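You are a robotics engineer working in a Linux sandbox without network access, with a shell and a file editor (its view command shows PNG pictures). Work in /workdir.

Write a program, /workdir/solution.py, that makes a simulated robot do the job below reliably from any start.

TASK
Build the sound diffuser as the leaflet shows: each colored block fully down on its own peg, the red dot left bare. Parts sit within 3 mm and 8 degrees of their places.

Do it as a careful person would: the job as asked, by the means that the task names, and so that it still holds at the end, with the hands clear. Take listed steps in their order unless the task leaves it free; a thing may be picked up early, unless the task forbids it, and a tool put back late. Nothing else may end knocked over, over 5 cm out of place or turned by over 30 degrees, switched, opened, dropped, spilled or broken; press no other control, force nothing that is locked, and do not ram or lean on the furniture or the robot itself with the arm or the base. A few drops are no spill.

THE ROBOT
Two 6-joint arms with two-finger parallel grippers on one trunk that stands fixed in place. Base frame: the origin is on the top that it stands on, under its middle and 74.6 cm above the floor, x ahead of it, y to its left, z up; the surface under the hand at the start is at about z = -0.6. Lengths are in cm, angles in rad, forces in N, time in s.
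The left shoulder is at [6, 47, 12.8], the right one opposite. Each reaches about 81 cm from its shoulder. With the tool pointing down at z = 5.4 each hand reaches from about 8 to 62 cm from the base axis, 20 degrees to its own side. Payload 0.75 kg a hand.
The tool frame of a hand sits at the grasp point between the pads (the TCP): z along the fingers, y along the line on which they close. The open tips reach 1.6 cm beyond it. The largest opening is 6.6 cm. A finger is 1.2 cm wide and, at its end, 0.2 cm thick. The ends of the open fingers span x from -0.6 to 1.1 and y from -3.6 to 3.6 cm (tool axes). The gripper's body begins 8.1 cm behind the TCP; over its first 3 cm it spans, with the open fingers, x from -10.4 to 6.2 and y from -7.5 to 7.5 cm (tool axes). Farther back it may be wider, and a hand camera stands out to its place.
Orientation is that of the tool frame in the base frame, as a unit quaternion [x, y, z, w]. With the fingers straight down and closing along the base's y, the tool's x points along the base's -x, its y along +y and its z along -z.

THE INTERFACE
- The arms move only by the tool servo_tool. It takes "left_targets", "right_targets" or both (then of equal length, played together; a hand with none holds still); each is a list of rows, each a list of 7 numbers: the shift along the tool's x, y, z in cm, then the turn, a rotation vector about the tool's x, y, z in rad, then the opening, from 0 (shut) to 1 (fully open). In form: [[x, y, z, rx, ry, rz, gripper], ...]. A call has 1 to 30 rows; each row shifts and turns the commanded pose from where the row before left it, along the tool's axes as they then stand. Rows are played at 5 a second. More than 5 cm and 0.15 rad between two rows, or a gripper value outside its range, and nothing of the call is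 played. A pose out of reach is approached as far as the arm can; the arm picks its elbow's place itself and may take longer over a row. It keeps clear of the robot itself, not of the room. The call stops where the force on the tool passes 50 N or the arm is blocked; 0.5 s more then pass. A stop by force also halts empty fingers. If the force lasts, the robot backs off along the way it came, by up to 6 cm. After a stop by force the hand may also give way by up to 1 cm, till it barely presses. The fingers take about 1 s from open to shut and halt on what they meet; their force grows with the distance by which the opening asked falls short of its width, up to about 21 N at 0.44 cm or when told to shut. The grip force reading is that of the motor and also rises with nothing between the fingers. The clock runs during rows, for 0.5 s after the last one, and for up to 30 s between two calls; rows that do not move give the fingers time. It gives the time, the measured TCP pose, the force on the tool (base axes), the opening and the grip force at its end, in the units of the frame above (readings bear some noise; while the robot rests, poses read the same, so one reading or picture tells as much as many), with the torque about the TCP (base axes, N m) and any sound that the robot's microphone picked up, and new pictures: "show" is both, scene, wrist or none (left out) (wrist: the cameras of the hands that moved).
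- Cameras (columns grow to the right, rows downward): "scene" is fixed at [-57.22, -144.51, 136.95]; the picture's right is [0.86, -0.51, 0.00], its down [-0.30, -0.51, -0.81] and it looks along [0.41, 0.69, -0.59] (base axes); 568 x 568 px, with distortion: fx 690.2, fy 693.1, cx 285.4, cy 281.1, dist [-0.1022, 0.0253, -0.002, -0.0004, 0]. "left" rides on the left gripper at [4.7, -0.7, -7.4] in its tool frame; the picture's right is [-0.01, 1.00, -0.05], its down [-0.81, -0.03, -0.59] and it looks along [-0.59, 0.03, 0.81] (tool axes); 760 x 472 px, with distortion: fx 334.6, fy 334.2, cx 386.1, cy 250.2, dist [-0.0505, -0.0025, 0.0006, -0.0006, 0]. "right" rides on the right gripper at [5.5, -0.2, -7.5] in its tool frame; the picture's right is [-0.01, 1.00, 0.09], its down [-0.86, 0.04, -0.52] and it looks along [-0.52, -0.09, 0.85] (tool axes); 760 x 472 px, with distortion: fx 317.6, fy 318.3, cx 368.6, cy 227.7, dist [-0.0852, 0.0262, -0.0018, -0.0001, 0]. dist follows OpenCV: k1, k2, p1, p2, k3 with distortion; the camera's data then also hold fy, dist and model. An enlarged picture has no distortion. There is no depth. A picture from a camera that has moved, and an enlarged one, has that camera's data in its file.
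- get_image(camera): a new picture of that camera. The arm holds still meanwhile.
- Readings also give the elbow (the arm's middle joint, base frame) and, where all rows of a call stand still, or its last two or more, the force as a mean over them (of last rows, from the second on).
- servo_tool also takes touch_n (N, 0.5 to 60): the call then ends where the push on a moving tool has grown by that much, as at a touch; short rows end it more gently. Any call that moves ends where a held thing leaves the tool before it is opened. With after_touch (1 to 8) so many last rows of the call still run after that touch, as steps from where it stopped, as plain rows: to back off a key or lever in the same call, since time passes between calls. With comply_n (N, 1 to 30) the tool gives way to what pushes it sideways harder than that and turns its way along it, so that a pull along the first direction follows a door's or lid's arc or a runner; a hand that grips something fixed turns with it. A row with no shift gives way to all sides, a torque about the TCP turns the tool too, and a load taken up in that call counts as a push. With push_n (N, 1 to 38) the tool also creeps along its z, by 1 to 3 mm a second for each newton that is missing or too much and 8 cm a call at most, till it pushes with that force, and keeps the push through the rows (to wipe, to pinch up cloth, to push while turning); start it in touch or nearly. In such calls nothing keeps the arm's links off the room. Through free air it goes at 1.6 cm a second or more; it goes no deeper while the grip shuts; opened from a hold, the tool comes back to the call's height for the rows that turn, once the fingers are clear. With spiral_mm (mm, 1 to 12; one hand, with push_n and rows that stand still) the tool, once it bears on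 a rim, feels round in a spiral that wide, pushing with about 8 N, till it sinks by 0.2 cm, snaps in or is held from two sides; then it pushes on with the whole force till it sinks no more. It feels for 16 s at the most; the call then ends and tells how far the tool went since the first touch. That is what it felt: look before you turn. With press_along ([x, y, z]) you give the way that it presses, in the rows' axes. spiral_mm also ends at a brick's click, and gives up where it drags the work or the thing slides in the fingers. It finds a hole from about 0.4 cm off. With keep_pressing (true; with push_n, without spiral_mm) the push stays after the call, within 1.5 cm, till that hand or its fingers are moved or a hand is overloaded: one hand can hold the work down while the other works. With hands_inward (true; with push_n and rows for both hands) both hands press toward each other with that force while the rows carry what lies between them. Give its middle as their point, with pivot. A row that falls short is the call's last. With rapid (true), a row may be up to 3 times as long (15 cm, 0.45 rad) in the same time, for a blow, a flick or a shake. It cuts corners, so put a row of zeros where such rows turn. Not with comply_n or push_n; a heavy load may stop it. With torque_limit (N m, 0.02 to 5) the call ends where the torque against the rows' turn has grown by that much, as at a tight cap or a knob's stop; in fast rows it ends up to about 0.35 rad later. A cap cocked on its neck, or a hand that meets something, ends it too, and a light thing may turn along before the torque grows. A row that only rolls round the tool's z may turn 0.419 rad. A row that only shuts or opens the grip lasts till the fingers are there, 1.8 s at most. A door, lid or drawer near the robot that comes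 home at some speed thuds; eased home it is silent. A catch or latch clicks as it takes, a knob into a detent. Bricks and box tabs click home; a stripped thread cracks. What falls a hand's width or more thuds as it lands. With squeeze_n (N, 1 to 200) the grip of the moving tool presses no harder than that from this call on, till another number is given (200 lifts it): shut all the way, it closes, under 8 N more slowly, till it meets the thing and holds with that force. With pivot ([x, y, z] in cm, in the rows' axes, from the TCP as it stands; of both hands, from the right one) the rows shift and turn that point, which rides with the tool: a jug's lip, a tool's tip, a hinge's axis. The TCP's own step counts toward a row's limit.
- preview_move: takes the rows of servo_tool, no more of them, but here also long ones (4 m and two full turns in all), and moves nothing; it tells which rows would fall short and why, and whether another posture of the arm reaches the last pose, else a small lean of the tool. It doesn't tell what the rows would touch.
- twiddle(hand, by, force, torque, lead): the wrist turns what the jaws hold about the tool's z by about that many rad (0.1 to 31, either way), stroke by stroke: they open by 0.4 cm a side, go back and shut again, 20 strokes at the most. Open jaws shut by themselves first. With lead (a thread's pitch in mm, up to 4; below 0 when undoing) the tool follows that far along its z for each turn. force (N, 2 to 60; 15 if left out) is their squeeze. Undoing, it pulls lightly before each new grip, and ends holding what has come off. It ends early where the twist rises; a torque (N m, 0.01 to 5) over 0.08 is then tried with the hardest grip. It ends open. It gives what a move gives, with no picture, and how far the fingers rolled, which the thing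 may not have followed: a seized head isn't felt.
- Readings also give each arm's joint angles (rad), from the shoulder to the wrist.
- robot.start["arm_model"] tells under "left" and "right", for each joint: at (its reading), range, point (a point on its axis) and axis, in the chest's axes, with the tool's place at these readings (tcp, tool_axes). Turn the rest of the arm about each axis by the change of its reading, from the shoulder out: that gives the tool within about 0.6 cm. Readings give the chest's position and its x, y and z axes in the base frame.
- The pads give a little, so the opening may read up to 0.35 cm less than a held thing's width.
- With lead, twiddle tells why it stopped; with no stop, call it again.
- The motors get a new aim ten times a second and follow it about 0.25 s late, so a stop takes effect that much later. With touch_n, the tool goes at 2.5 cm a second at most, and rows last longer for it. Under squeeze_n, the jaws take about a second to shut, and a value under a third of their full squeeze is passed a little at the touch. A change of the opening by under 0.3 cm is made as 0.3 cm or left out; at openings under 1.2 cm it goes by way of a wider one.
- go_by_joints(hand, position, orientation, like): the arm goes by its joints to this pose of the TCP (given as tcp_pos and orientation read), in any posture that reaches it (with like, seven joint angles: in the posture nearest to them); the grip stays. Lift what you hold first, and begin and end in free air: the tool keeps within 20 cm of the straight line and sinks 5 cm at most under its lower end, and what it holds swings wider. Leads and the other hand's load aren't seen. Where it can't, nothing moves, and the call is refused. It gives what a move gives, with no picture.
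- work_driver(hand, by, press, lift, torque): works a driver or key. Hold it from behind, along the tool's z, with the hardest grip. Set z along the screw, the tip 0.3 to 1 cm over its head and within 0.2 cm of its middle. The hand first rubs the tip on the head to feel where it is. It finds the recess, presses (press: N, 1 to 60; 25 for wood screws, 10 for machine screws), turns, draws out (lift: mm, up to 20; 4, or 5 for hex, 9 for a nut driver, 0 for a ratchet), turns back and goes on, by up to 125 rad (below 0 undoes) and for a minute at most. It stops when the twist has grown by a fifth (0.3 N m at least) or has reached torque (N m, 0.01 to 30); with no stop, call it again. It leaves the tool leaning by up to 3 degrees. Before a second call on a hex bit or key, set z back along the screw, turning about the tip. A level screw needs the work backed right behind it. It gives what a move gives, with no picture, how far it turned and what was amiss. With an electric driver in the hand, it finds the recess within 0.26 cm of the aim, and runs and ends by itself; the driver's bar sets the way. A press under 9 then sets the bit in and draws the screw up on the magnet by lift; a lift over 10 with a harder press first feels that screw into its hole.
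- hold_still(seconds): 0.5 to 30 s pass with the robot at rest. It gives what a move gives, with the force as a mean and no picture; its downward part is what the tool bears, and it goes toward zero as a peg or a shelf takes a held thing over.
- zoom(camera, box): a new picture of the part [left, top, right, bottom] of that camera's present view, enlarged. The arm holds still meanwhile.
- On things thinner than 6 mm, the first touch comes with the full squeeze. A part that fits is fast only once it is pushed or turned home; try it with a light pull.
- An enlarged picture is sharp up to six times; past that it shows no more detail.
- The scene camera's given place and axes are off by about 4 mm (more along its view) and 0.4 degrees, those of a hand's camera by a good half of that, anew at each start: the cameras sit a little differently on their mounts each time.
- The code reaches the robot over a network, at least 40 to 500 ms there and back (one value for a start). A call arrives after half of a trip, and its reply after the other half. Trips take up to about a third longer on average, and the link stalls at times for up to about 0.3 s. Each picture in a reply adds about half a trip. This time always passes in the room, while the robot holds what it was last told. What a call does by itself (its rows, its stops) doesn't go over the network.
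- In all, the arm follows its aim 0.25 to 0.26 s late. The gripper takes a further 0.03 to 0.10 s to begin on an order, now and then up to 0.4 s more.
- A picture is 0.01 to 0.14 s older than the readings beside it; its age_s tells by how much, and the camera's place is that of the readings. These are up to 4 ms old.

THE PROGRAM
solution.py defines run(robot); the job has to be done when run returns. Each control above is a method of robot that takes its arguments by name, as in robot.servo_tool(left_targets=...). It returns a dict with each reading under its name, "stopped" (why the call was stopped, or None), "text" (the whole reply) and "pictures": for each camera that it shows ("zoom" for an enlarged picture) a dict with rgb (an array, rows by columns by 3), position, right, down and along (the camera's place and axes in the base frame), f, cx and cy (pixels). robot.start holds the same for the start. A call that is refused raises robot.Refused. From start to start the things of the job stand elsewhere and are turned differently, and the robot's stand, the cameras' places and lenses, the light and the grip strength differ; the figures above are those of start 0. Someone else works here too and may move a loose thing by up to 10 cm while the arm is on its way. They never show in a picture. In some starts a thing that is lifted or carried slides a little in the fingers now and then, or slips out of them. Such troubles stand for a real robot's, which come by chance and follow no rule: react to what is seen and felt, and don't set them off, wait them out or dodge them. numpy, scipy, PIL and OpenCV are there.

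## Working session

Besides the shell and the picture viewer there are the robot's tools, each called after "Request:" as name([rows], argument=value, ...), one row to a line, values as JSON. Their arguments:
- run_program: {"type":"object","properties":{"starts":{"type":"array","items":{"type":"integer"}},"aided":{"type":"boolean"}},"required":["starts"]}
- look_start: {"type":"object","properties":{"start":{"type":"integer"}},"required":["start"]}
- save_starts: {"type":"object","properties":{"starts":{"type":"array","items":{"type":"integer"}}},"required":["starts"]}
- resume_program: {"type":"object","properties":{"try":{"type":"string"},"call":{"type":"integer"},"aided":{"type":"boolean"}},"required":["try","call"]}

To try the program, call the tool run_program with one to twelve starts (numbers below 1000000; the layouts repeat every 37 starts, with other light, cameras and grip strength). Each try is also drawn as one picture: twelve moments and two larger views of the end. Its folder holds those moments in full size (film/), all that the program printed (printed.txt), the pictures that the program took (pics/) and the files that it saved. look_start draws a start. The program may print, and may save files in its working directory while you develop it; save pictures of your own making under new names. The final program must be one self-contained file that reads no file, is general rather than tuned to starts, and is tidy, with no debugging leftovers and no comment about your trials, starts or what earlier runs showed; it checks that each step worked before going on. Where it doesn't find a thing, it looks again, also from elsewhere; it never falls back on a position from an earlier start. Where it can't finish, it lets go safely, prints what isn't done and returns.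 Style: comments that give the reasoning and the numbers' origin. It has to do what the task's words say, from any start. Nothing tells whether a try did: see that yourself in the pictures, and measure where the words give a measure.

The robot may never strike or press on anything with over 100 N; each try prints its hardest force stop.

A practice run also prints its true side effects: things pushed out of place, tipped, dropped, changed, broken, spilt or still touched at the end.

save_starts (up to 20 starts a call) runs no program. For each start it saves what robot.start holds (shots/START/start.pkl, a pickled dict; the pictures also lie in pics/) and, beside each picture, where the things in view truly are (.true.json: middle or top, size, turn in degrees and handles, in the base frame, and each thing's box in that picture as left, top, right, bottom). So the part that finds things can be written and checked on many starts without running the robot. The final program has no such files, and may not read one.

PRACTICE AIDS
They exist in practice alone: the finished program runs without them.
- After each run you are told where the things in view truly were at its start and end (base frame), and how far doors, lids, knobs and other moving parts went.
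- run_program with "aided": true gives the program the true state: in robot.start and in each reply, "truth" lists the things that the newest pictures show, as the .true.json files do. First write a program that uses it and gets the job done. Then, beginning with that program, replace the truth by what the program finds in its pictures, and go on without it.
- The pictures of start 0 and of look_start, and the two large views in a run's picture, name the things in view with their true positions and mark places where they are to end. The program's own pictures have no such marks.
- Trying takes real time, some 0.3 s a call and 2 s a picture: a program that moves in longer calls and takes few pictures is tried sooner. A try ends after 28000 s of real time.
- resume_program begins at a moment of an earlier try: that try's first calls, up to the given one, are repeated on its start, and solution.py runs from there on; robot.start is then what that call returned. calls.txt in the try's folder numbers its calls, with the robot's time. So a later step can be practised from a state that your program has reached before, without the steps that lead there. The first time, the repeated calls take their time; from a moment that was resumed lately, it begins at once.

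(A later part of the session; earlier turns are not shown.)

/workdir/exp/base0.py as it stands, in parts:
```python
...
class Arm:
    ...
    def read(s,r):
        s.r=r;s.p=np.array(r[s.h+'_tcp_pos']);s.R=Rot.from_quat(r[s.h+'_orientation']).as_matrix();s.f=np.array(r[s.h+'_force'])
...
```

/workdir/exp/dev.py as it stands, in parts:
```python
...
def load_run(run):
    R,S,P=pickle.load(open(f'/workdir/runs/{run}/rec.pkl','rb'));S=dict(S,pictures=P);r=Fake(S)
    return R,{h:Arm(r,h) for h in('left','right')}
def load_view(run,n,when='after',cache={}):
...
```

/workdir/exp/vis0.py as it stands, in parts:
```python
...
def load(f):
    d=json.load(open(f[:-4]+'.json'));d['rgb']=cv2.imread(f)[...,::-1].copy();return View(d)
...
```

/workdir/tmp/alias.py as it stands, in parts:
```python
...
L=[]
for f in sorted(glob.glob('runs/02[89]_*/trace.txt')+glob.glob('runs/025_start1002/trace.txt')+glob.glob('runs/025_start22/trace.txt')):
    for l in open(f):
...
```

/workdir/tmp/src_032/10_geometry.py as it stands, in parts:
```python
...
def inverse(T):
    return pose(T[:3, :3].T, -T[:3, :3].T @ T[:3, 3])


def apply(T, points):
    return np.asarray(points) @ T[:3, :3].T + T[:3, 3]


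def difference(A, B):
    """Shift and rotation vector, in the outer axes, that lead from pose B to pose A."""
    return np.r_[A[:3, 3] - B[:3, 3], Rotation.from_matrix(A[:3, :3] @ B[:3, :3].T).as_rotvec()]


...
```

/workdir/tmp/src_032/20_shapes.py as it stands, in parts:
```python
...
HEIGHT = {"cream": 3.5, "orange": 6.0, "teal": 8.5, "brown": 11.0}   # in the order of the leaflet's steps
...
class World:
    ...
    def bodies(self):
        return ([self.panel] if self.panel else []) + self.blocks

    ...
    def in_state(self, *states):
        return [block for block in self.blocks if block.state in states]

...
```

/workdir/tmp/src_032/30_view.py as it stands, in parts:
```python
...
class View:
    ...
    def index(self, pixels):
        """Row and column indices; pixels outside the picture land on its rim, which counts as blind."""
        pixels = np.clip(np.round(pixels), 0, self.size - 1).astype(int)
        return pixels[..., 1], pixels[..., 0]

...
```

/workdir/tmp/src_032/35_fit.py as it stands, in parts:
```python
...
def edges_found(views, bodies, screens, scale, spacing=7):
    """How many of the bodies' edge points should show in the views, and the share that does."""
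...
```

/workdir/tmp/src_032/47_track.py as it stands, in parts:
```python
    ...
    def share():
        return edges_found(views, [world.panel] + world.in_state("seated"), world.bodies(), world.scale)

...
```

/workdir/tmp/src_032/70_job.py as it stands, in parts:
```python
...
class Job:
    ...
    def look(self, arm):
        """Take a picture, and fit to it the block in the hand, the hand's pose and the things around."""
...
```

Request:
run_program(starts=[2059,2060,2061,2062,2063,2064,2065])

```text
start 2059: the program ran to its end; ended at 1004 s after 586 calls; force stops 0; side effects: none; picture: runs/034_start2059/film.png
truly, at the start (base frame, cm): diffuser panel middle [37.0, 3.8, 1.3], turned -92.0 degrees; cream block middle [11.8, 11.9, 1.4], turned -54.0 degrees; cream block middle [17.7, -27.9, 1.4], turned -56.0 degrees; cream block middle [4.7, -8.4, 1.4], turned -101.0 degrees; cream block middle [15.5, 21.2, 1.4], turned -166.0 degrees; orange block middle [40.3, -11.5, 2.7], turned -94.0 degrees; orange block middle [27.5, -22.7, 2.7], turned -92.0 degrees; orange block middle [48.4, -23.1, 2.7], turned -100.0 degrees; orange block middle [31.9, 28.4, 2.7], turned 111.0 degrees; teal block middle [39.8, 21.0, 3.9], turned 13.0 degrees; teal block middle [21.5, -12.0, 3.9], turned -56.0 degrees; teal block middle [30.9, 20.1, 3.9], turned -115.0 degrees; teal block middle [40.1, 31.0, 3.9], turned 131.0 degrees; brown block middle [47.9, 19.9, 5.2], turned -122.0 degrees; brown block middle [38.6, -23.1, 5.2], turned -168.0 degrees; brown block middle [48.0, -13.4, 5.2], turned -11.0 degrees
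truly, at the end (base frame, cm): diffuser panel middle [36.9, 3.5, 1.3], turned -91.0 degrees; cream block middle [39.0, 1.3, 3.5], turned 178.0 degrees; cream block middle [34.5, -2.9, 3.6], turned -2.0 degrees; cream block middle [30.5, 10.2, 3.6], turned -92.0 degrees; cream block middle [43.4, 5.6, 3.6], turned -1.0 degrees; orange block middle [43.2, -3.2, 4.8], turned -92.0 degrees; orange block middle [34.7, 5.7, 4.8], turned 89.0 degrees; orange block middle [30.3, 1.5, 4.8], turned -92.0 degrees; orange block middle [39.2, 10.0, 4.8], turned -91.0 degrees; teal block middle [30.4, 5.9, 6.1], turned -1.0 degrees; teal block middle [38.9, -3.1, 6.1], turned 89.0 degrees; teal block middle [43.5, 9.9, 6.1], turned 179.0 degrees; teal block middle [34.6, 1.4, 6.1], turned -1.0 degrees; brown block middle [34.8, 10.1, 7.3], turned -91.0 degrees; brown block middle [43.3, 1.2, 7.3], turned -2.0 degrees; brown block middle [39.1, 5.6, 7.3], turned -1.0 degrees
The diffuser is built.

start 2060: the program ran to its end; ended at 1709 s after 924 calls; force stops 1, the hardest at 50 N; side effects: none; picture: runs/034_start2060/film.png
truly, at the start (base frame, cm): diffuser panel middle [31.3, 8.5, 1.4], turned -94.0 degrees; cream block middle [26.2, 27.1, 1.6], turned -66.0 degrees; cream block middle [29.1, -23.0, 1.6], turned 145.0 degrees; cream block middle [12.4, 3.2, 1.6], turned 84.0 degrees; cream block middle [16.2, 33.5, 1.6], turned 112.0 degrees; orange block middle [35.0, 26.9, 2.8], turned -114.0 degrees; orange block middle [39.9, -17.5, 2.8], turned 151.0 degrees; orange block middle [26.6, -10.9, 2.8], turned -96.0 degrees; orange block middle [48.0, -1.7, 2.8], turned 18.0 degrees; teal block middle [42.0, 24.9, 4.1], turned 112.0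 degrees; teal block middle [47.2, -13.0, 4.1], turned -29.0 degrees; teal block middle [42.0, 33.6, 4.1], turned -175.0 degrees; teal block middle [49.9, 29.9, 4.1], turned -133.0 degrees; brown block middle [41.1, -24.2, 5.4], turned 4.0 degrees; brown block middle [51.7, -24.5, 5.4], turned 12.0 degrees; brown block middle [51.6, 22.2, 5.4], turned -97.0 degrees
truly, at the end (base frame, cm): diffuser panel middle [31.3, 8.4, 1.4], turned -94.0 degrees; cream block middle [38.1, 10.1, 3.7], turned 86.0 degrees; cream block middle [28.6, 1.9, 3.7], turned -4.0 degrees; cream block middle [33.4, 6.0, 3.7], turned -94.0 degrees; cream block middle [25.1, 15.6, 3.8], turned -4.0 degrees; orange block middle [29.2, 10.8, 5.0], turned -95.0 degrees; orange block middle [37.5, 1.2, 5.0], turned -94.0 degrees; orange block middle [24.5, 6.7, 5.1], turned 176.0 degrees; orange block middle [34.0, 14.9, 5.0], turned 176.0 degrees; teal block middle [38.5, 14.6, 6.3], turned 86.0 degrees; teal block middle [24.8, 11.1, 6.3], turned -4.0 degrees; teal block middle [28.9, 6.3, 6.3], turned -4.0 degrees; teal block middle [33.0, 1.6, 6.3], turned -4.0 degrees; brown block middle [33.7, 10.5, 7.6], turned -4.0 degrees; brown block middle [37.9, 5.7, 7.7], turned 86.0 degrees; brown block middle [29.6, 15.2, 7.6], turned 86.0 degrees
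Looking again: the cream block is not where it was
The diffuser is built.

start 2061: the program ran to its end; ended at 1427 s after 759 calls; force stops 1, the hardest at 50 N; side effects: none; picture: runs/034_start2061/film.png
truly, at the start (base frame, cm): diffuser panel middle [39.7, 9.8, 1.2], turned -91.0 degrees; cream block middle [18.2, 25.3, 1.3], turned 15.0 degrees; cream block middle [17.2, -19.9, 1.3], turned -106.0 degrees; cream block middle [21.2, 9.0, 1.3], turned -2.0 degrees; cream block middle [23.8, 30.7, 1.3], turned -164.0 degrees; orange block middle [33.9, 25.7, 2.4], turned 70.0 degrees; orange block middle [27.6, -3.4, 2.4], turned -73.0 degrees; orange block middle [50.8, 33.4, 2.4], turned 99.0 degrees; orange block middle [46.4, 27.8, 2.4], turned 159.0 degrees; teal block middle [33.4, -8.0, 3.6], turned -79.0 degrees; teal block middle [38.7, -12.7, 3.6], turned 3.0 degrees; teal block middle [44.4, -16.8, 3.6], turned -70.0 degrees; teal block middle [26.4, 36.3, 3.6], turned 85.0 degrees; brown block middle [32.3, 32.2, 4.8], turned 98.0 degrees; brown block middle [41.9, -3.9, 4.8], turned -19.0 degrees; brown block middle [47.4, -5.1, 4.8], turned -103.0 degrees
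truly, at the end (base frame, cm): diffuser panel middle [39.5, 10.0, 1.2], turned -91.0 degrees; cream block middle [41.5, 8.0, 3.2], turned -91.0 degrees; cream block middle [37.3, 4.0, 3.2], turned 89.0 degrees; cream block middle [33.6, 16.2, 3.2], turned 179.0 degrees; cream block middle [45.6, 11.9, 3.2], turned 88.0 degrees; orange block middle [33.4, 8.1, 4.5], turned 88.0 degrees; orange block middle [45.4, 3.8, 4.4], turned -91.0 degrees; orange block middle [37.5, 12.1, 4.4], turned 179.0 degrees; orange block middle [41.7, 16.0, 4.4], turned -91.0 degrees; teal block middle [45.7, 15.9, 5.6], turned -2.0 degrees; teal block middle [33.5, 12.2, 5.6], turned -91.0 degrees; teal block middle [41.4, 3.9, 5.6], turned -1.0 degrees; teal block middle [37.5, 8.0, 5.6], turned 88.0 degrees; brown block middle [45.5, 7.8, 6.8], turned -92.0 degrees; brown block middle [37.6, 16.1, 6.7], turned -1.0 degrees; brown block middle [41.6, 12.0, 6.7], turned -91.0 degrees
The diffuser is built.

start 2062: the program ran to its end; ended at 2201 s after 1212 calls; force stops 0; side effects: none; picture: runs/034_start2062/film.png
truly, at the start (base frame, cm): diffuser panel middle [36.9, 16.7, 1.1], turned -105.0 degrees; cream block middle [11.4, 32.0, 1.2], turned 104.0 degrees; cream block middle [13.0, 3.0, 1.2], turned -71.0 degrees; cream block middle [19.6, 12.7, 1.2], turned -71.0 degrees; cream block middle [22.9, 37.7, 1.2], turned 16.0 degrees; orange block middle [33.6, 44.7, 2.4], turned 151.0 degrees; orange block middle [32.1, -3.7, 2.4], turned -52.0 degrees; orange block middle [47.0, 31.8, 2.4], turned -71.0 degrees; orange block middle [35.5, -14.7, 2.4], turned 48.0 degrees; teal block middle [39.1, 37.7, 3.6], turned -67.0 degrees; teal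 block middle [51.4, -14.4, 3.6], turned -133.0 degrees; teal block middle [44.2, -7.7, 3.6], turned -105.0 degrees; teal block middle [36.0, 2.1, 3.6], turned 173.0 degrees; brown block middle [21.8, 27.5, 4.8], turned -92.0 degrees; brown block middle [53.6, 42.0, 4.8], turned 164.0 degrees; brown block middle [45.4, 0.2, 4.8], turned -72.0 degrees
truly, at the end (base frame, cm): diffuser panel middle [36.8, 16.7, 1.1], turned -105.0 degrees; cream block middle [43.4, 17.2, 3.3], turned 165.0 degrees; cream block middle [38.3, 14.2, 3.2], turned 75.0 degrees; cream block middle [33.2, 11.3, 3.2], turned 75.0 degrees; cream block middle [32.4, 24.3, 3.2], turned -105.0 degrees; orange block middle [30.3, 16.3, 4.4], turned -104.0 degrees; orange block middle [38.2, 18.4, 4.6], turned -124.0 degrees; orange block middle [40.4, 22.3, 4.5], turned -15.0 degrees; orange block middle [41.3, 9.2, 4.4], turned 75.0 degrees; teal block middle [44.4, 21.2, 5.6], turned 165.0 degrees; teal block middle [37.2, 10.2, 5.6], turned -105.0 degrees; teal block middle [31.4, 20.3, 5.7], turned 165.0 degrees; teal block middle [34.3, 15.3, 5.6], turned -105.0 degrees; brown block middle [42.2, 13.2, 6.9], turned -15.0 degrees; brown block middle [36.5, 23.2, 6.9], turned 165.0 degrees; brown block middle [16.3, -6.1, 4.8], turned 45.0 degrees
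Looking again: the cream block is not where it was
Looking again: the arm was held up
Looking again: the arm was held up
Looking again: the arm was held up
Looking again: the arm was held up
Looking again: the arm was held up
Looking again: the arm was held up
Looking again: the arm was held up
Looking again: the arm was held up
Looking again: the arm was held up
Looking again: the arm was held up
Looking again: the arm was held up
Looking again: the arm was held up
Not finished: the arm was held up
Not every brown block is down on its peg.

start 2063: the program ran to its end; ended at 1050 s after 649 calls; force stops 0; side effects: none; picture: runs/034_start2063/film.png
truly, at the start (base frame, cm): diffuser panel middle [21.1, 13.9, 0.9], turned -93.0 degrees; cream block middle [19.4, 29.0, 1.0], turned -79.0 degrees; cream block middle [19.9, -10.9, 1.0], turned 90.0 degrees; cream block middle [12.8, -2.5, 1.0], turned 128.0 degrees; orange block middle [28.9, 32.8, 2.2], turned -90.0 degrees; orange block middle [25.9, 38.4, 2.2], turned -63.0 degrees; orange block middle [40.4, 33.2, 2.2], turned -55.0 degrees; orange block middle [41.8, -10.0, 2.2], turned -156.0 degrees; teal block middle [34.8, 29.1, 3.4], turned -98.0 degrees; teal block middle [32.9, -9.3, 3.4], turned 13.0 degrees; teal block middle [42.4, 24.6, 3.4], turned 15.0 degrees; teal block middle [56.1, -8.4, 3.4], turned 69.0 degrees; brown block middle [36.4, 0.9, 4.6], turned -76.0 degrees; brown block middle [28.5, -14.3, 4.6], turned -18.0 degrees; brown block middle [33.9, -19.3, 4.6], turned -86.0 degrees; blue capacitor middle [41.9, -21.1, 2.5], turned -109.0 degrees
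truly, at the end (base frame, cm): diffuser panel middle [21.1, 13.8, 0.9], turned -93.0 degrees; cream block middle [23.1, 11.7, 3.0], turned -93.0 degrees; cream block middle [18.8, 7.8, 3.0], turned 87.0 degrees; cream block middle [27.3, 15.6, 3.0], turned 87.0 degrees; cream block middle [15.2, 20.2, 3.0], turned 178.0 degrees; orange block middle [19.2, 16.0, 4.2], turned 177.0 degrees; orange block middle [14.9, 12.0, 4.2], turned 178.0 degrees; orange block middle [23.5, 19.9, 4.2], turned 88.0 degrees; orange block middle [27.0, 7.4, 4.2], turned 87.0 degrees; teal block middle [19.0, 11.8, 5.4], turned -93.0 degrees; teal block middle [27.6, 19.7, 5.4], turned -92.0 degrees; teal block middle [15.1, 16.0, 5.5], turned 87.0 degrees; teal block middle [22.9, 7.6, 5.4], turned 177.0 degrees; brown block middle [23.3, 15.7, 6.6], turned 87.0 degrees; brown block middle [27.1, 11.4, 6.6], turned 177.0 degrees; brown block middle [19.3, 20.1, 6.6], turned 178.0 degrees
Looking again: the orange block is not where it was
The diffuser is built.

start 2064: the program ran to its end; ended at 1035 s after 563 calls; force stops 0; side effects: none; picture: runs/034_start2064/film.png
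truly, at the start (base frame, cm): diffuser panel middle [38.7, 11.6, 1.1], turned 63.0 degrees; cream block middle [20.5, 23.9, 1.2], turned -126.0 degrees; cream block middle [24.4, -12.3, 1.2], turned 27.0 degrees; cream block middle [15.3, 1.8, 1.2], turned -9.0 degrees; cream block middle [14.5, 33.8, 1.2], turned -56.0 degrees; orange block middle [18.8, 15.5, 2.4], turned -78.0 degrees; orange block middle [30.6, -13.1, 2.4], turned -80.0 degrees; orange block middle [30.5, -6.5, 2.4], turned -100.0 degrees; orange block middle [35.7, 41.9, 2.4], turned 68.0 degrees; teal block middle [35.9, 33.7, 3.7], turned -170.0 degrees; teal block middle [37.2, -16.4, 3.7], turned -110.0 degrees; teal block middle [38.1, -9.4, 3.7], turned -88.0 degrees; teal block middle [46.4, 43.1, 3.7], turned -58.0 degrees; brown block middle [43.7, 33.0, 4.9], turned -51.0 degrees; brown block middle [46.0, -17.0, 4.9], turned 5.0 degrees; brown block middle [47.3, -8.3, 4.9], turned -102.0 degrees
truly, at the end (base frame, cm): diffuser panel middle [38.3, 12.1, 1.1], turned 62.0 degrees; cream block middle [43.2, 16.9, 3.3], turned 152.0 degrees; cream block middle [41.0, 3.3, 3.3], turned 63.0 degrees; cream block middle [37.4, 15.1, 3.3], turned 152.0 degrees; cream block middle [31.5, 13.2, 3.3], turned -117.0 degrees; orange block middle [39.2, 9.2, 4.5], turned 152.0 degrees; orange block middle [35.5, 20.9, 4.5], turned 62.0 degrees; orange block middle [33.3, 7.4, 4.6], turned -28.0 degrees; orange block middle [45.1, 11.0, 4.5], turned -28.0 degrees; teal block middle [39.4, 18.9, 5.8], turned 152.0 degrees; teal block middle [43.2, 7.1, 5.8], turned -28.0 degrees; teal block middle [29.4, 9.4, 5.9], turned -28.0 degrees; teal block middle [41.2, 13.0, 5.8], turned -117.0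 degrees; brown block middle [35.3, 11.2, 7.1], turned 63.0 degrees; brown block middle [37.2, 5.3, 7.1], turned -28.0 degrees; brown block middle [33.6, 17.1, 7.1], turned 153.0 degrees
The diffuser is built.

start 2065: the program ran to its end; ended at 1259 s after 787 calls; force stops 0; side effects: none; picture: runs/034_start2065/film.png
truly, at the start (base frame, cm): diffuser panel middle [39.6, 14.0, 0.7], turned 176.0 degrees; cream block middle [18.4, 27.7, 0.8], turned 163.0 degrees; cream block middle [26.2, -1.7, 0.8], turned -93.0 degrees; cream block middle [23.6, 16.4, 0.8], turned 2.0 degrees; cream block middle [21.0, 34.4, 0.8], turned -113.0 degrees; orange block middle [42.5, 44.0, 2.0], turned -140.0 degrees; orange block middle [40.1, -5.4, 2.0], turned -1.0 degrees; orange block middle [32.9, -5.3, 2.0], turned 61.0 degrees; orange block middle [37.3, 34.5, 2.0], turned -162.0 degrees; teal block middle [32.1, 45.4, 3.2], turned 158.0 degrees; teal block middle [39.8, -20.8, 3.2], turned 30.0 degrees; teal block middle [54.0, 31.8, 3.2], turned 62.0 degrees; teal block middle [30.5, 29.9, 3.2], turned 105.0 degrees; brown block middle [47.1, -16.7, 4.4], turned 109.0 degrees; brown block middle [18.1, -5.1, 4.4], turned 172.0 degrees; brown block middle [44.7, -0.5, 4.4], turned 168.0 degrees
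truly, at the end (base frame, cm): diffuser panel middle [39.6, 14.1, 0.7], turned 176.0 degrees; cream block middle [41.2, 7.6, 2.8], turned -4.0 degrees; cream block middle [37.3, 12.1, 2.8], turned -94.0 degrees; cream block middle [33.4, 16.6, 2.9], turned 85.0 degrees; cream block middle [46.3, 19.9, 2.8], turned 85.0 degrees; orange block middle [45.7, 11.5, 4.0], turned 86.0 degrees; orange block middle [32.8, 8.3, 4.0], turned 86.0 degrees; orange block middle [41.9, 16.0, 4.1], turned 85.0 degrees; orange block middle [37.9, 20.5, 4.0], turned 85.0 degrees; teal block middle [42.2, 20.2, 5.3], turned -4.0 degrees; teal block middle [33.1, 12.4, 5.3], turned 176.0 degrees; teal block middle [37.6, 16.3, 5.3], turned -94.0 degrees; teal block middle [45.3, 7.3, 5.3], turned -5.0 degrees; brown block middle [37.0, 7.9, 6.5], turned 86.0 degrees; brown block middle [46.0, 15.7, 6.5], turned -5.0 degrees; brown block middle [41.5, 11.8, 6.5], turned 176.0 degrees
The diffuser is built.
```

```bash
cd /workdir
python3 - <<'E'
import glob,json,numpy as np
fs=sorted(glob.glob('runs/034_start2062/pics/*.json'),key=lambda f:int(f.split('/')[-1].split('_')[0]))
out=[]
for f in fs:
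    j=json.load(open(f));p=np.array(j['position']);n=f.split('/')[-1][:-5]
    if np.linalg.norm(p[:2]-(36,18))<13: out.append(n.replace('_left','l').replace('_right','r')+':%.0f'%p[2])
print(len(fs),' '.join(out))
E
```

```text
351 025l:38 027l:38 030l:38 086l:15 089l:14 091l:13 101l:16 120l:17 124l:16 128l:16 130l:16 133l:14 137l:14 141l:14 143l:14 146l:13 154l:16 156l:17 171l:15 173l:14 175l:13 184l:16 186l:17 239l:16 243l:15 247l:13 250l:13 252l:12 260l:15 262l:15 276l:19 278l:18 281l:16 283l:15 292l:18 311l:19 326l:21 328l:20 332l:18 336l:16 338l:15 347l:17 361l:21 363l:20 367l:18 371l:16 373l:15 381l:18 396l:19 400l:19 403l:16 405l:15 412l:18 428l:19 442l:24 444l:23 447l:21 449l:18 451l:17 459l:20 475l:21 487l:24 489l:23 493l:20 496l:18 500l:18 501l:18 505l:18 507l:17 518l:20 534r:28 538r:27 543r:25 545r:23 549r:21 551r:20 553r:19 560r:22 579l:21 595l:27 597l:26 600l:24 603l:21 606l:21 609l:19 611l:18 619l:21 634l:29 638l:28 642l:27 644l:28 648l:25 652l:25 654l:25 656l:23 658l:20 660l:20 667l:22 681l:31 685l:30 689l:30 690l:30 691l:30 692l:30 696l:28 699l:26 703l:32 733l:21 745l:31 748l:30 751l:28 755l:25 759l:25 761l:25 765l:32 795l:21 810l:31 813l:30 817l:28 819l:28 822l:26 826l:32 834l:29 837l:28 841l:28 845l:25 848l:23 852l:20 854l:20 856l:20 866l:22 905l:31 909l:30 911l:30 915l:27 918l:25 923l:34 930l:30 932l:30 935l:27 939l:25 942l:22 944l:31 948l:30 950l:30 953l:28 955l:25 959l:32 985l:30 988l:30 992l:27 996l:25 998l:25 1002l:23 1004l:22 1006l:27 1010l:29 1013l:29 1015l:26 1019l:24 1021l:24 1026l:22 1030l:21 1034l:32 1041l:29 1044l:28 1046l:26 1050l:23 1052l:23 1056l:22 1060l:20 1083l:30 1087l:29 1089l:30 1093l:27 1095l:27 1098l:25 1102l:23 1106l:22 1110l:30 1116l:30 1118l:28 1122l:26 1125l:24 1126l:24 1127l:24 1128l:24 1129l:24 1134l:22 1138l:21 1142l:33 1148l:29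 1150l:28 1153l:25 1157l:23 1161l:21 1165l:20 1186l:31 1188l:30 1190l:27 1192l:25 1196l:23 1200l:22 1204l:31 1210l:29 1214l:29 1218l:29 1221l:26 1223l:24 1227l:22 1231l:22 1236l:30 1243l:27 1247l:32 1254l:27 1258l:31 1265l:26
```

```bash
cd /workdir && cat > tmp/pics.py <<'E'
import sys,glob,cv2,numpy as np
r=sys.argv[1];ims=[]
for n in sys.argv[2:]:
    im=cv2.imread(glob.glob(f'/workdir/runs/{r}/pics/{int(n):03d}_*.png')[0])[20:400,190:570].copy();im=cv2.resize(im,(300,300),interpolation=cv2.INTER_AREA)
    cv2.putText(im,n,(4,18),0,0.6,(0,255,0),2);ims.append(im)
ims+=[ims[0]*0]*(-len(ims)%5)
cv2.imwrite('/workdir/tmp/a.png',np.vstack([np.hstack(ims[i:i+5]) for i in range(0,len(ims),5)]))
E
python3 tmp/pics.py 034_start2062 292 311 347 381 412 428 459 475 518 560 579 619 667 681 703
```

```text
(no output)
```

View /workdir/tmp/a.png

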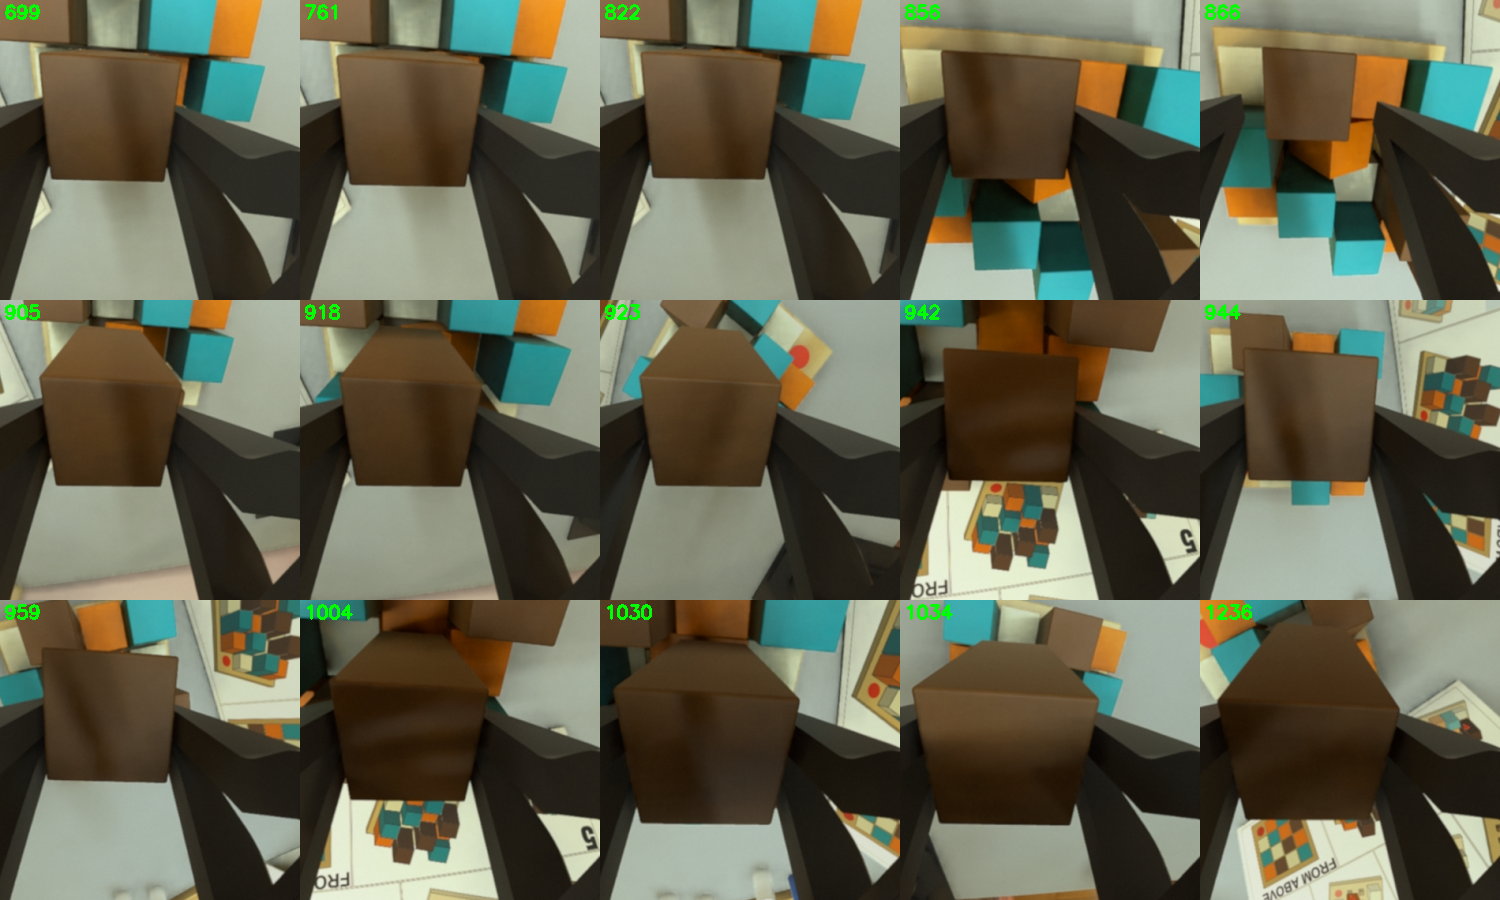

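```bash
cd /workdir && python3 tmp/pics.py 034_start2062 699 761 822 856 866 905 918 923 942 944 959 1004 1030 1034 1236
```

```text
(no output)
```

View /workdir/tmp/a.png

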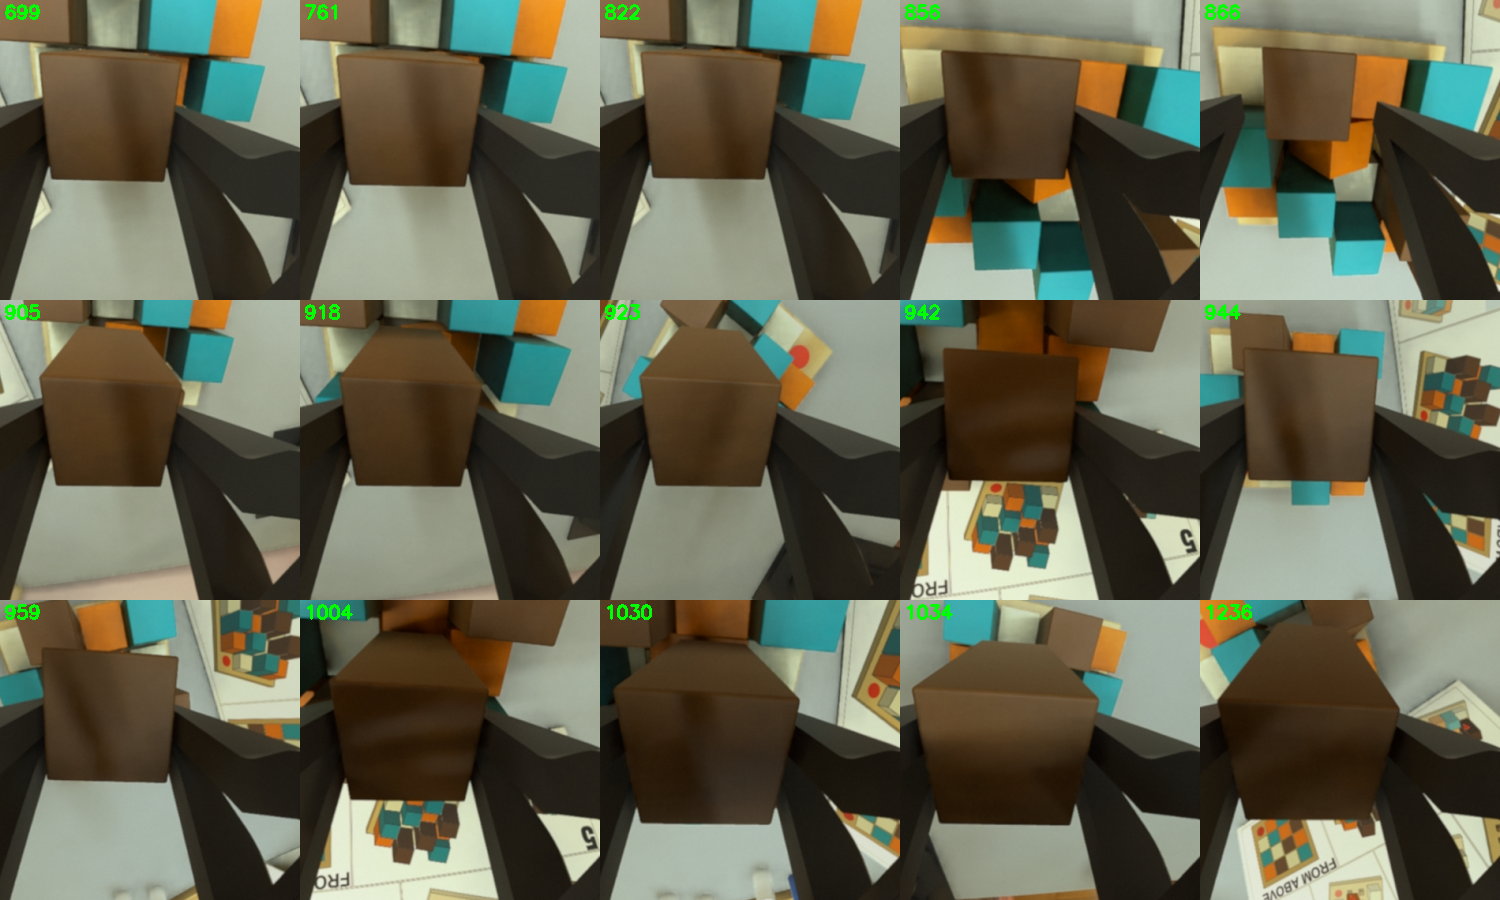

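```bash
cd /workdir && ls runs/034_start2062/pics/*.png | sed 's/.*\///; s/.png//' | awk -F_ '$1>=660 && $1<=765' | tr '\n' ' '; python3 - <<'E'
import glob,cv2,numpy as np
ims=[]
for n,box in [(667,(200,140,440,380)),(681,(300,0,520,220)),(692,(300,0,520,220)),(696,(300,0,540,240)),(699,(300,0,540,240)),(745,(300,0,520,220)),(751,(300,0,540,240)),(761,(300,0,540,240))]:
    im=cv2.imread(glob.glob(f'/workdir/runs/034_start2062/pics/{n:03d}_*.png')[0])[box[1]:box[3],box[0]:box[2]]
    im=cv2.resize((255*(im/255)**0.65).astype(np.uint8),(360,360));cv2.putText(im,str(n),(4,350),0,0.6,(0,255,0),2);ims.append(im)
cv2.imwrite('/workdir/tmp/a.png',np.vstack([np.hstack(ims[:4]),np.hstack(ims[4:])]))
E
```

```text
660_left 667_left 670_left 674_left 678_left 681_left 685_left 689_left 690_left 691_left 692_left 696_left 699_left 703_left 705_left 708_left 713_left 715_left 733_left 736_left 738_left 742_left 745_left 748_left 751_left 755_left 759_left 761_left 765_left 
```

View /workdir/tmp/a.png

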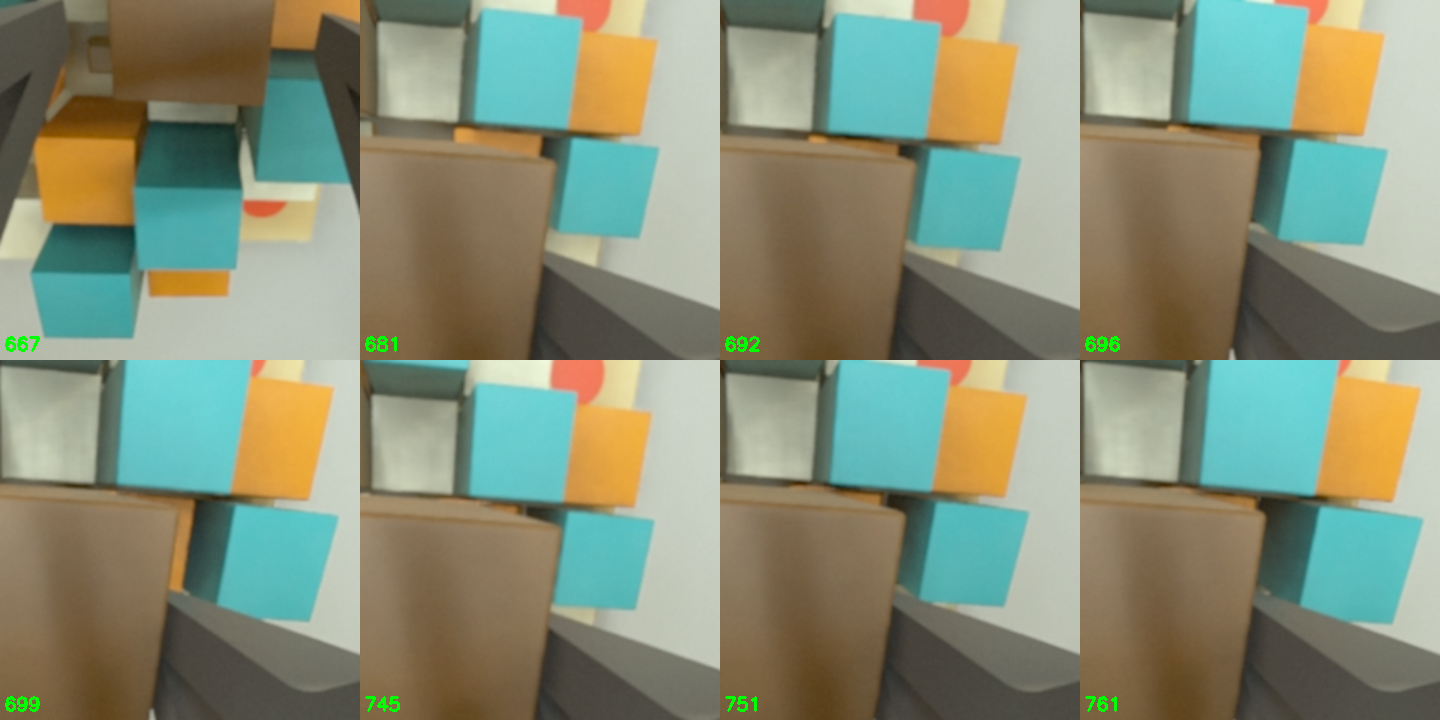

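```bash
cd /workdir && python3 - <<'E'
import glob,cv2,json,numpy as np
ims=[]
for n in (699,703,705,708,713,715,733,736,738,742):
    f=glob.glob(f'/workdir/runs/034_start2062/pics/{n:03d}_*.png')[0];print(n,np.round(json.load(open(f[:-3]+'json'))['position'],1))
    if n in (703,705,708,715,733,736):
        im=cv2.resize(cv2.imread(f)[:400,130:630],(450,360),interpolation=cv2.INTER_AREA);cv2.putText(im,str(n),(4,350),0,0.6,(0,255,0),2);ims.append(im)
cv2.imwrite('/workdir/tmp/a.png',np.vstack([np.hstack(ims[:3]),np.hstack(ims[3:])]))
E
```

```text
699 [38.5 16.4 25.6]
703 [38.7 20.2 31.8]
705 [19.5  4.4 27.7]
708 [52.6 39.7 27.2]
713 [18.9 -6.3 18.8]
715 [18.6 -5.9 17.3]
733 [34.3 18.5 20.9]
736 [19.2 -6.4 23.3]
738 [18.6 -6.1 20.1]
742 [18.9 -6.2 17.9]
```

View /workdir/tmp/a.png

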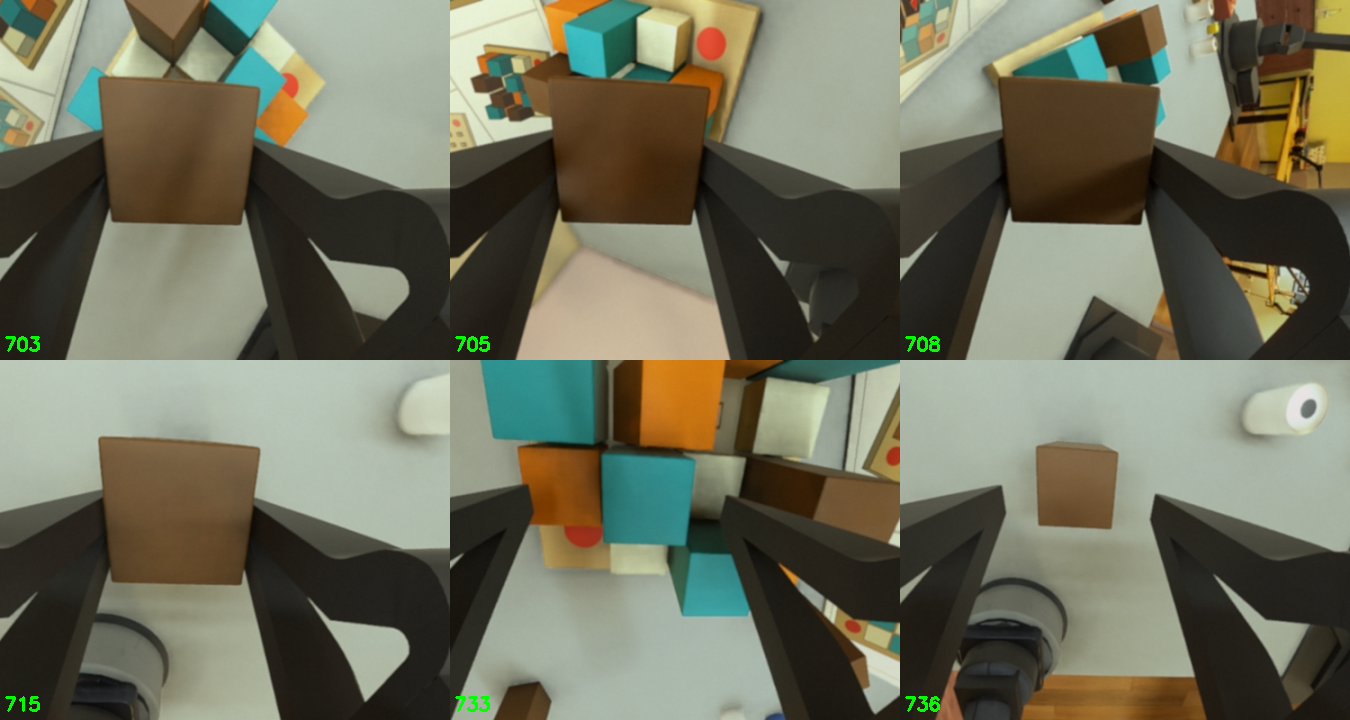

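```bash
cd /workdir
sed -n '/^if __name/,$p' tmp/chk.py; cat > tmp/holderr.py <<'E'
exec(open('/workdir/exp/dev.py').read())
import re
R=[]
for d in sorted(glob.glob('runs/02[5689]_*')+glob.glob('runs/031_*')):
    rec=pickle.load(open(d+'/rec.pkl','rb'))[0];TR=pickle.load(open(d+'/more.pkl','rb'))[1]
    for l in open(d+'/trace.txt'):
        if l.startswith('MOVE'): kind=l.split()[2];lean=int(l.split('lean')[1].split()[0]);k=0
        m=re.match(r'v(\d+) .*off\[',l)
        if not m or kind not in('brown','teal'): continue
        n=int(m[1]);r=rec[n];t=TR.get(n);k+=1
        if not t or k<2: continue
        t=t['things'] if isinstance(t,dict) else t
        held=[b for b in r['after'] if b[2]=='held'][0];s=r['scale'];c=apply(held[1],(0,0,HEIGHT[kind]*s/2))
        if held[1][2,3]-r['after'][0][1][2,3]<5: continue
        def err(kind,c):
            e=[np.array(x['centre'])-c for x in t if x['name'].startswith(kind)];return min(e,key=norm) if e else np.full(3,9.)
        ref=[err(b[0],apply(b[1],(0,0,HEIGHT[b[0]]*s/2))) for b in r['after'] if b[2]=='seated'];ref=[e for e in ref if norm(e)<1.5]
        e=err(kind,c)
        if len(ref)<3 or norm(e)>2: continue
        e=(e-np.mean(ref,0))@held[1][:3,:3]
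        R.append((kind=='brown',r['side']=='left',lean,abs(apply(inverse(r['hold']),r['mount'][:3,3])[0])-2*s,*e[:2]))
R=np.array(R)
for b in(1,0):
  for lo,hi in[(-3,0.1),(0.1,0.6),(0.6,1.1),(1.1,2),(2,3.5),(3.5,20)]:
    a=R[(R[:,0]==b)&(R[:,3]>lo)&(R[:,3]<=hi)]
    if len(a): print('brown' if b else 'teal',lo,hi,len(a),'left %.1f'%a[:,1].mean(),'lean',np.median(a[:,2]),'rms',np.sqrt((a[:,4:]**2).mean(0)).round(3)*10,'max',abs(a[:,4:]).max(0)*10)
E
python3 tmp/holderr.py
```

```text
if __name__=='__main__':
  for run in sys.argv[1:]:
    F,TR=pickle.load(open(f'{run}/more.pkl','rb'));T=max([TR[k] for k in sorted(TR)[-3:]][::-1],key=lambda t:sum('block' in x['name'] for x in t))
    p=[x for x in T if 'diffuser' in x['name']][0]
    judge(run[5:],np.array(p['centre']),p['yaw'],[(x['name'].split()[0],x['centre'],x['tilt']) for x in T if x['name'].split()[0] in H and 'block' in x['name']],p['size'][0]/19.8)
brown -3 0.1 177 left 0.8 lean 30.0 rms [1.34 0.6 ] max [4.73 1.9 ]
brown 0.1 0.6 43 left 0.6 lean 40.0 rms [0.49 0.77] max [1.55 1.77]
brown 0.6 1.1 61 left 0.9 lean 10.0 rms [0.35 0.79] max [0.76 1.84]
brown 1.1 2 162 left 0.9 lean 10.0 rms [0.48 0.5 ] max [1.53 1.49]
brown 2 3.5 73 left 0.9 lean 0.0 rms [0.45 0.46] max [1.11 1.24]
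teal -3 0.1 190 left 0.6 lean 30.0 rms [1.06 0.55] max [3.78 1.68]
teal 0.1 0.6 31 left 0.7 lean 10.0 rms [0.61 0.47] max [1.4  1.15]
teal 0.6 1.1 53 left 0.7 lean 10.0 rms [0.61 0.44] max [1.69 0.98]
teal 1.1 2 85 left 0.7 lean 10.0 rms [0.44 0.38] max [1.18 1.11]
teal 2 3.5 30 left 1.0 lean 0.0 rms [0.46 0.56] max [0.89 1.28]
teal 3.5 20 15 left 0.4 lean -20.0 rms [0.72 0.43] max [1.35 0.76]
```

```bash
cd /workdir && cat > tmp/st.py <<'E'
exec(open('/workdir/exp/dev.py').read())
D=sorted(glob.glob('runs/02[89]_*')+glob.glob('runs/031_*'));M=[]
for d in D+glob.glob('runs/02[56]_*'):
    for side,a,goal,got,band,strain,n,fz,grip,r in pickle.load(open(d+'/more.pkl','rb'))[0]:
        way=difference(goal,a)
        if grip==0 and -2.9<way[2]<-0.8 and norm(way[:2])<0.4 and goal[2,3]>9 and not r: M.append((way[2],*difference(got,goal)[:3]))
M=np.array(M);print(len(M),'miss z',np.percentile(M[:,3],[0,1,10,50,90,99,99.7,100]),'xy',np.percentile(norm(M[:,1:3],axis=1),[50,90,99,100]))
E=[]
for d in D:
    N=len(load_run(d[5:])[0]);L=[load_view(d[5:],n) for n in range(N-3,N)];w=L[-1][0];V=[v for _,v in L]
    for b in w.in_state('seated'): E.append((list(HEIGHT).index(b.kind),*edges_found(V,[b],w.bodies(),w.scale)))
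E=np.array(E)
for k in range(4):
    a=E[E[:,0]==k];print(k,'count',np.percentile(a[:,1],[0,10,25,50]),'share(count>25)',np.sort(a[a[:,1]>25,2])[:6],np.median(a[:,2]))
E
python3 tmp/st.py
```

```text
1468 miss z [-0.65 -0.28 -0.1   0.05  0.21  0.39  0.47  0.63] xy [0.08 0.16 0.24 0.4 ]
0 count [ 2.  15.1 23.  38. ] share(count>25) [0.61 0.69 0.71 0.71 0.77 0.78] 0.8879598662207357
1 count [ 2.   29.   37.75 55.  ] share(count>25) [0.53 0.65 0.69 0.74 0.75 0.76] 0.9109126984126984
2 count [20.   60.1  78.75 96.5 ] share(count>25) [0.6  0.61 0.63 0.78 0.79 0.79] 0.9436507936507936
3 count [ 63.    93.1  105.25 118.5 ] share(count>25) [0.59 0.67 0.7  0.76 0.78 0.78] 0.9081140350877193
```

```bash
cd /workdir && md5sum solution.py && wc -l solution.py src/*.py && cat build.sh && cat tmp/sub.py && ls runs | tail -10
```

```text
4c10743d0bf117f41ee2499cabaa0137  solution.py
  2374 solution.py
    20 src/00_head.py
    53 src/10_geometry.py
   188 src/20_shapes.py
   289 src/30_view.py
   162 src/35_fit.py
   187 src/40_find.py
   178 src/45_survey.py
   239 src/47_track.py
   212 src/50_arm.py
   239 src/55_room.py
   199 src/60_plan.py
   387 src/70_job.py
   106 src/90_debug.py
  4833 total
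#!/bin/bash
# build.sh [debug]
cd /workdir; python3 - "$1" <<'P'
import glob,sys
fs=sorted(glob.glob('src/[0-8]*.py'))+(['src/90_debug.py'] if sys.argv[1]=='debug' else [])
open('solution.py','w').write('\n\n\n'.join(open(f).read().strip('\n') for f in fs)+'\n')
P
python3 -c "compile(open('/workdir/solution.py').read(),'s','exec')" && wc -l solution.py
def sub(f,a,b):
    f='/workdir/src/'+[x for x in __import__('os').listdir('/workdir/src') if x.startswith(str(f))][0]
    s=open(f).read(); assert s.count(a)==1,(f,a,s.count(a)); open(f,'w').write(s.replace(a,b))
033_start2056
033_start2057
033_start2058
034_start2059
034_start2060
034_start2061
034_start2062
034_start2063
034_start2064
034_start2065
```

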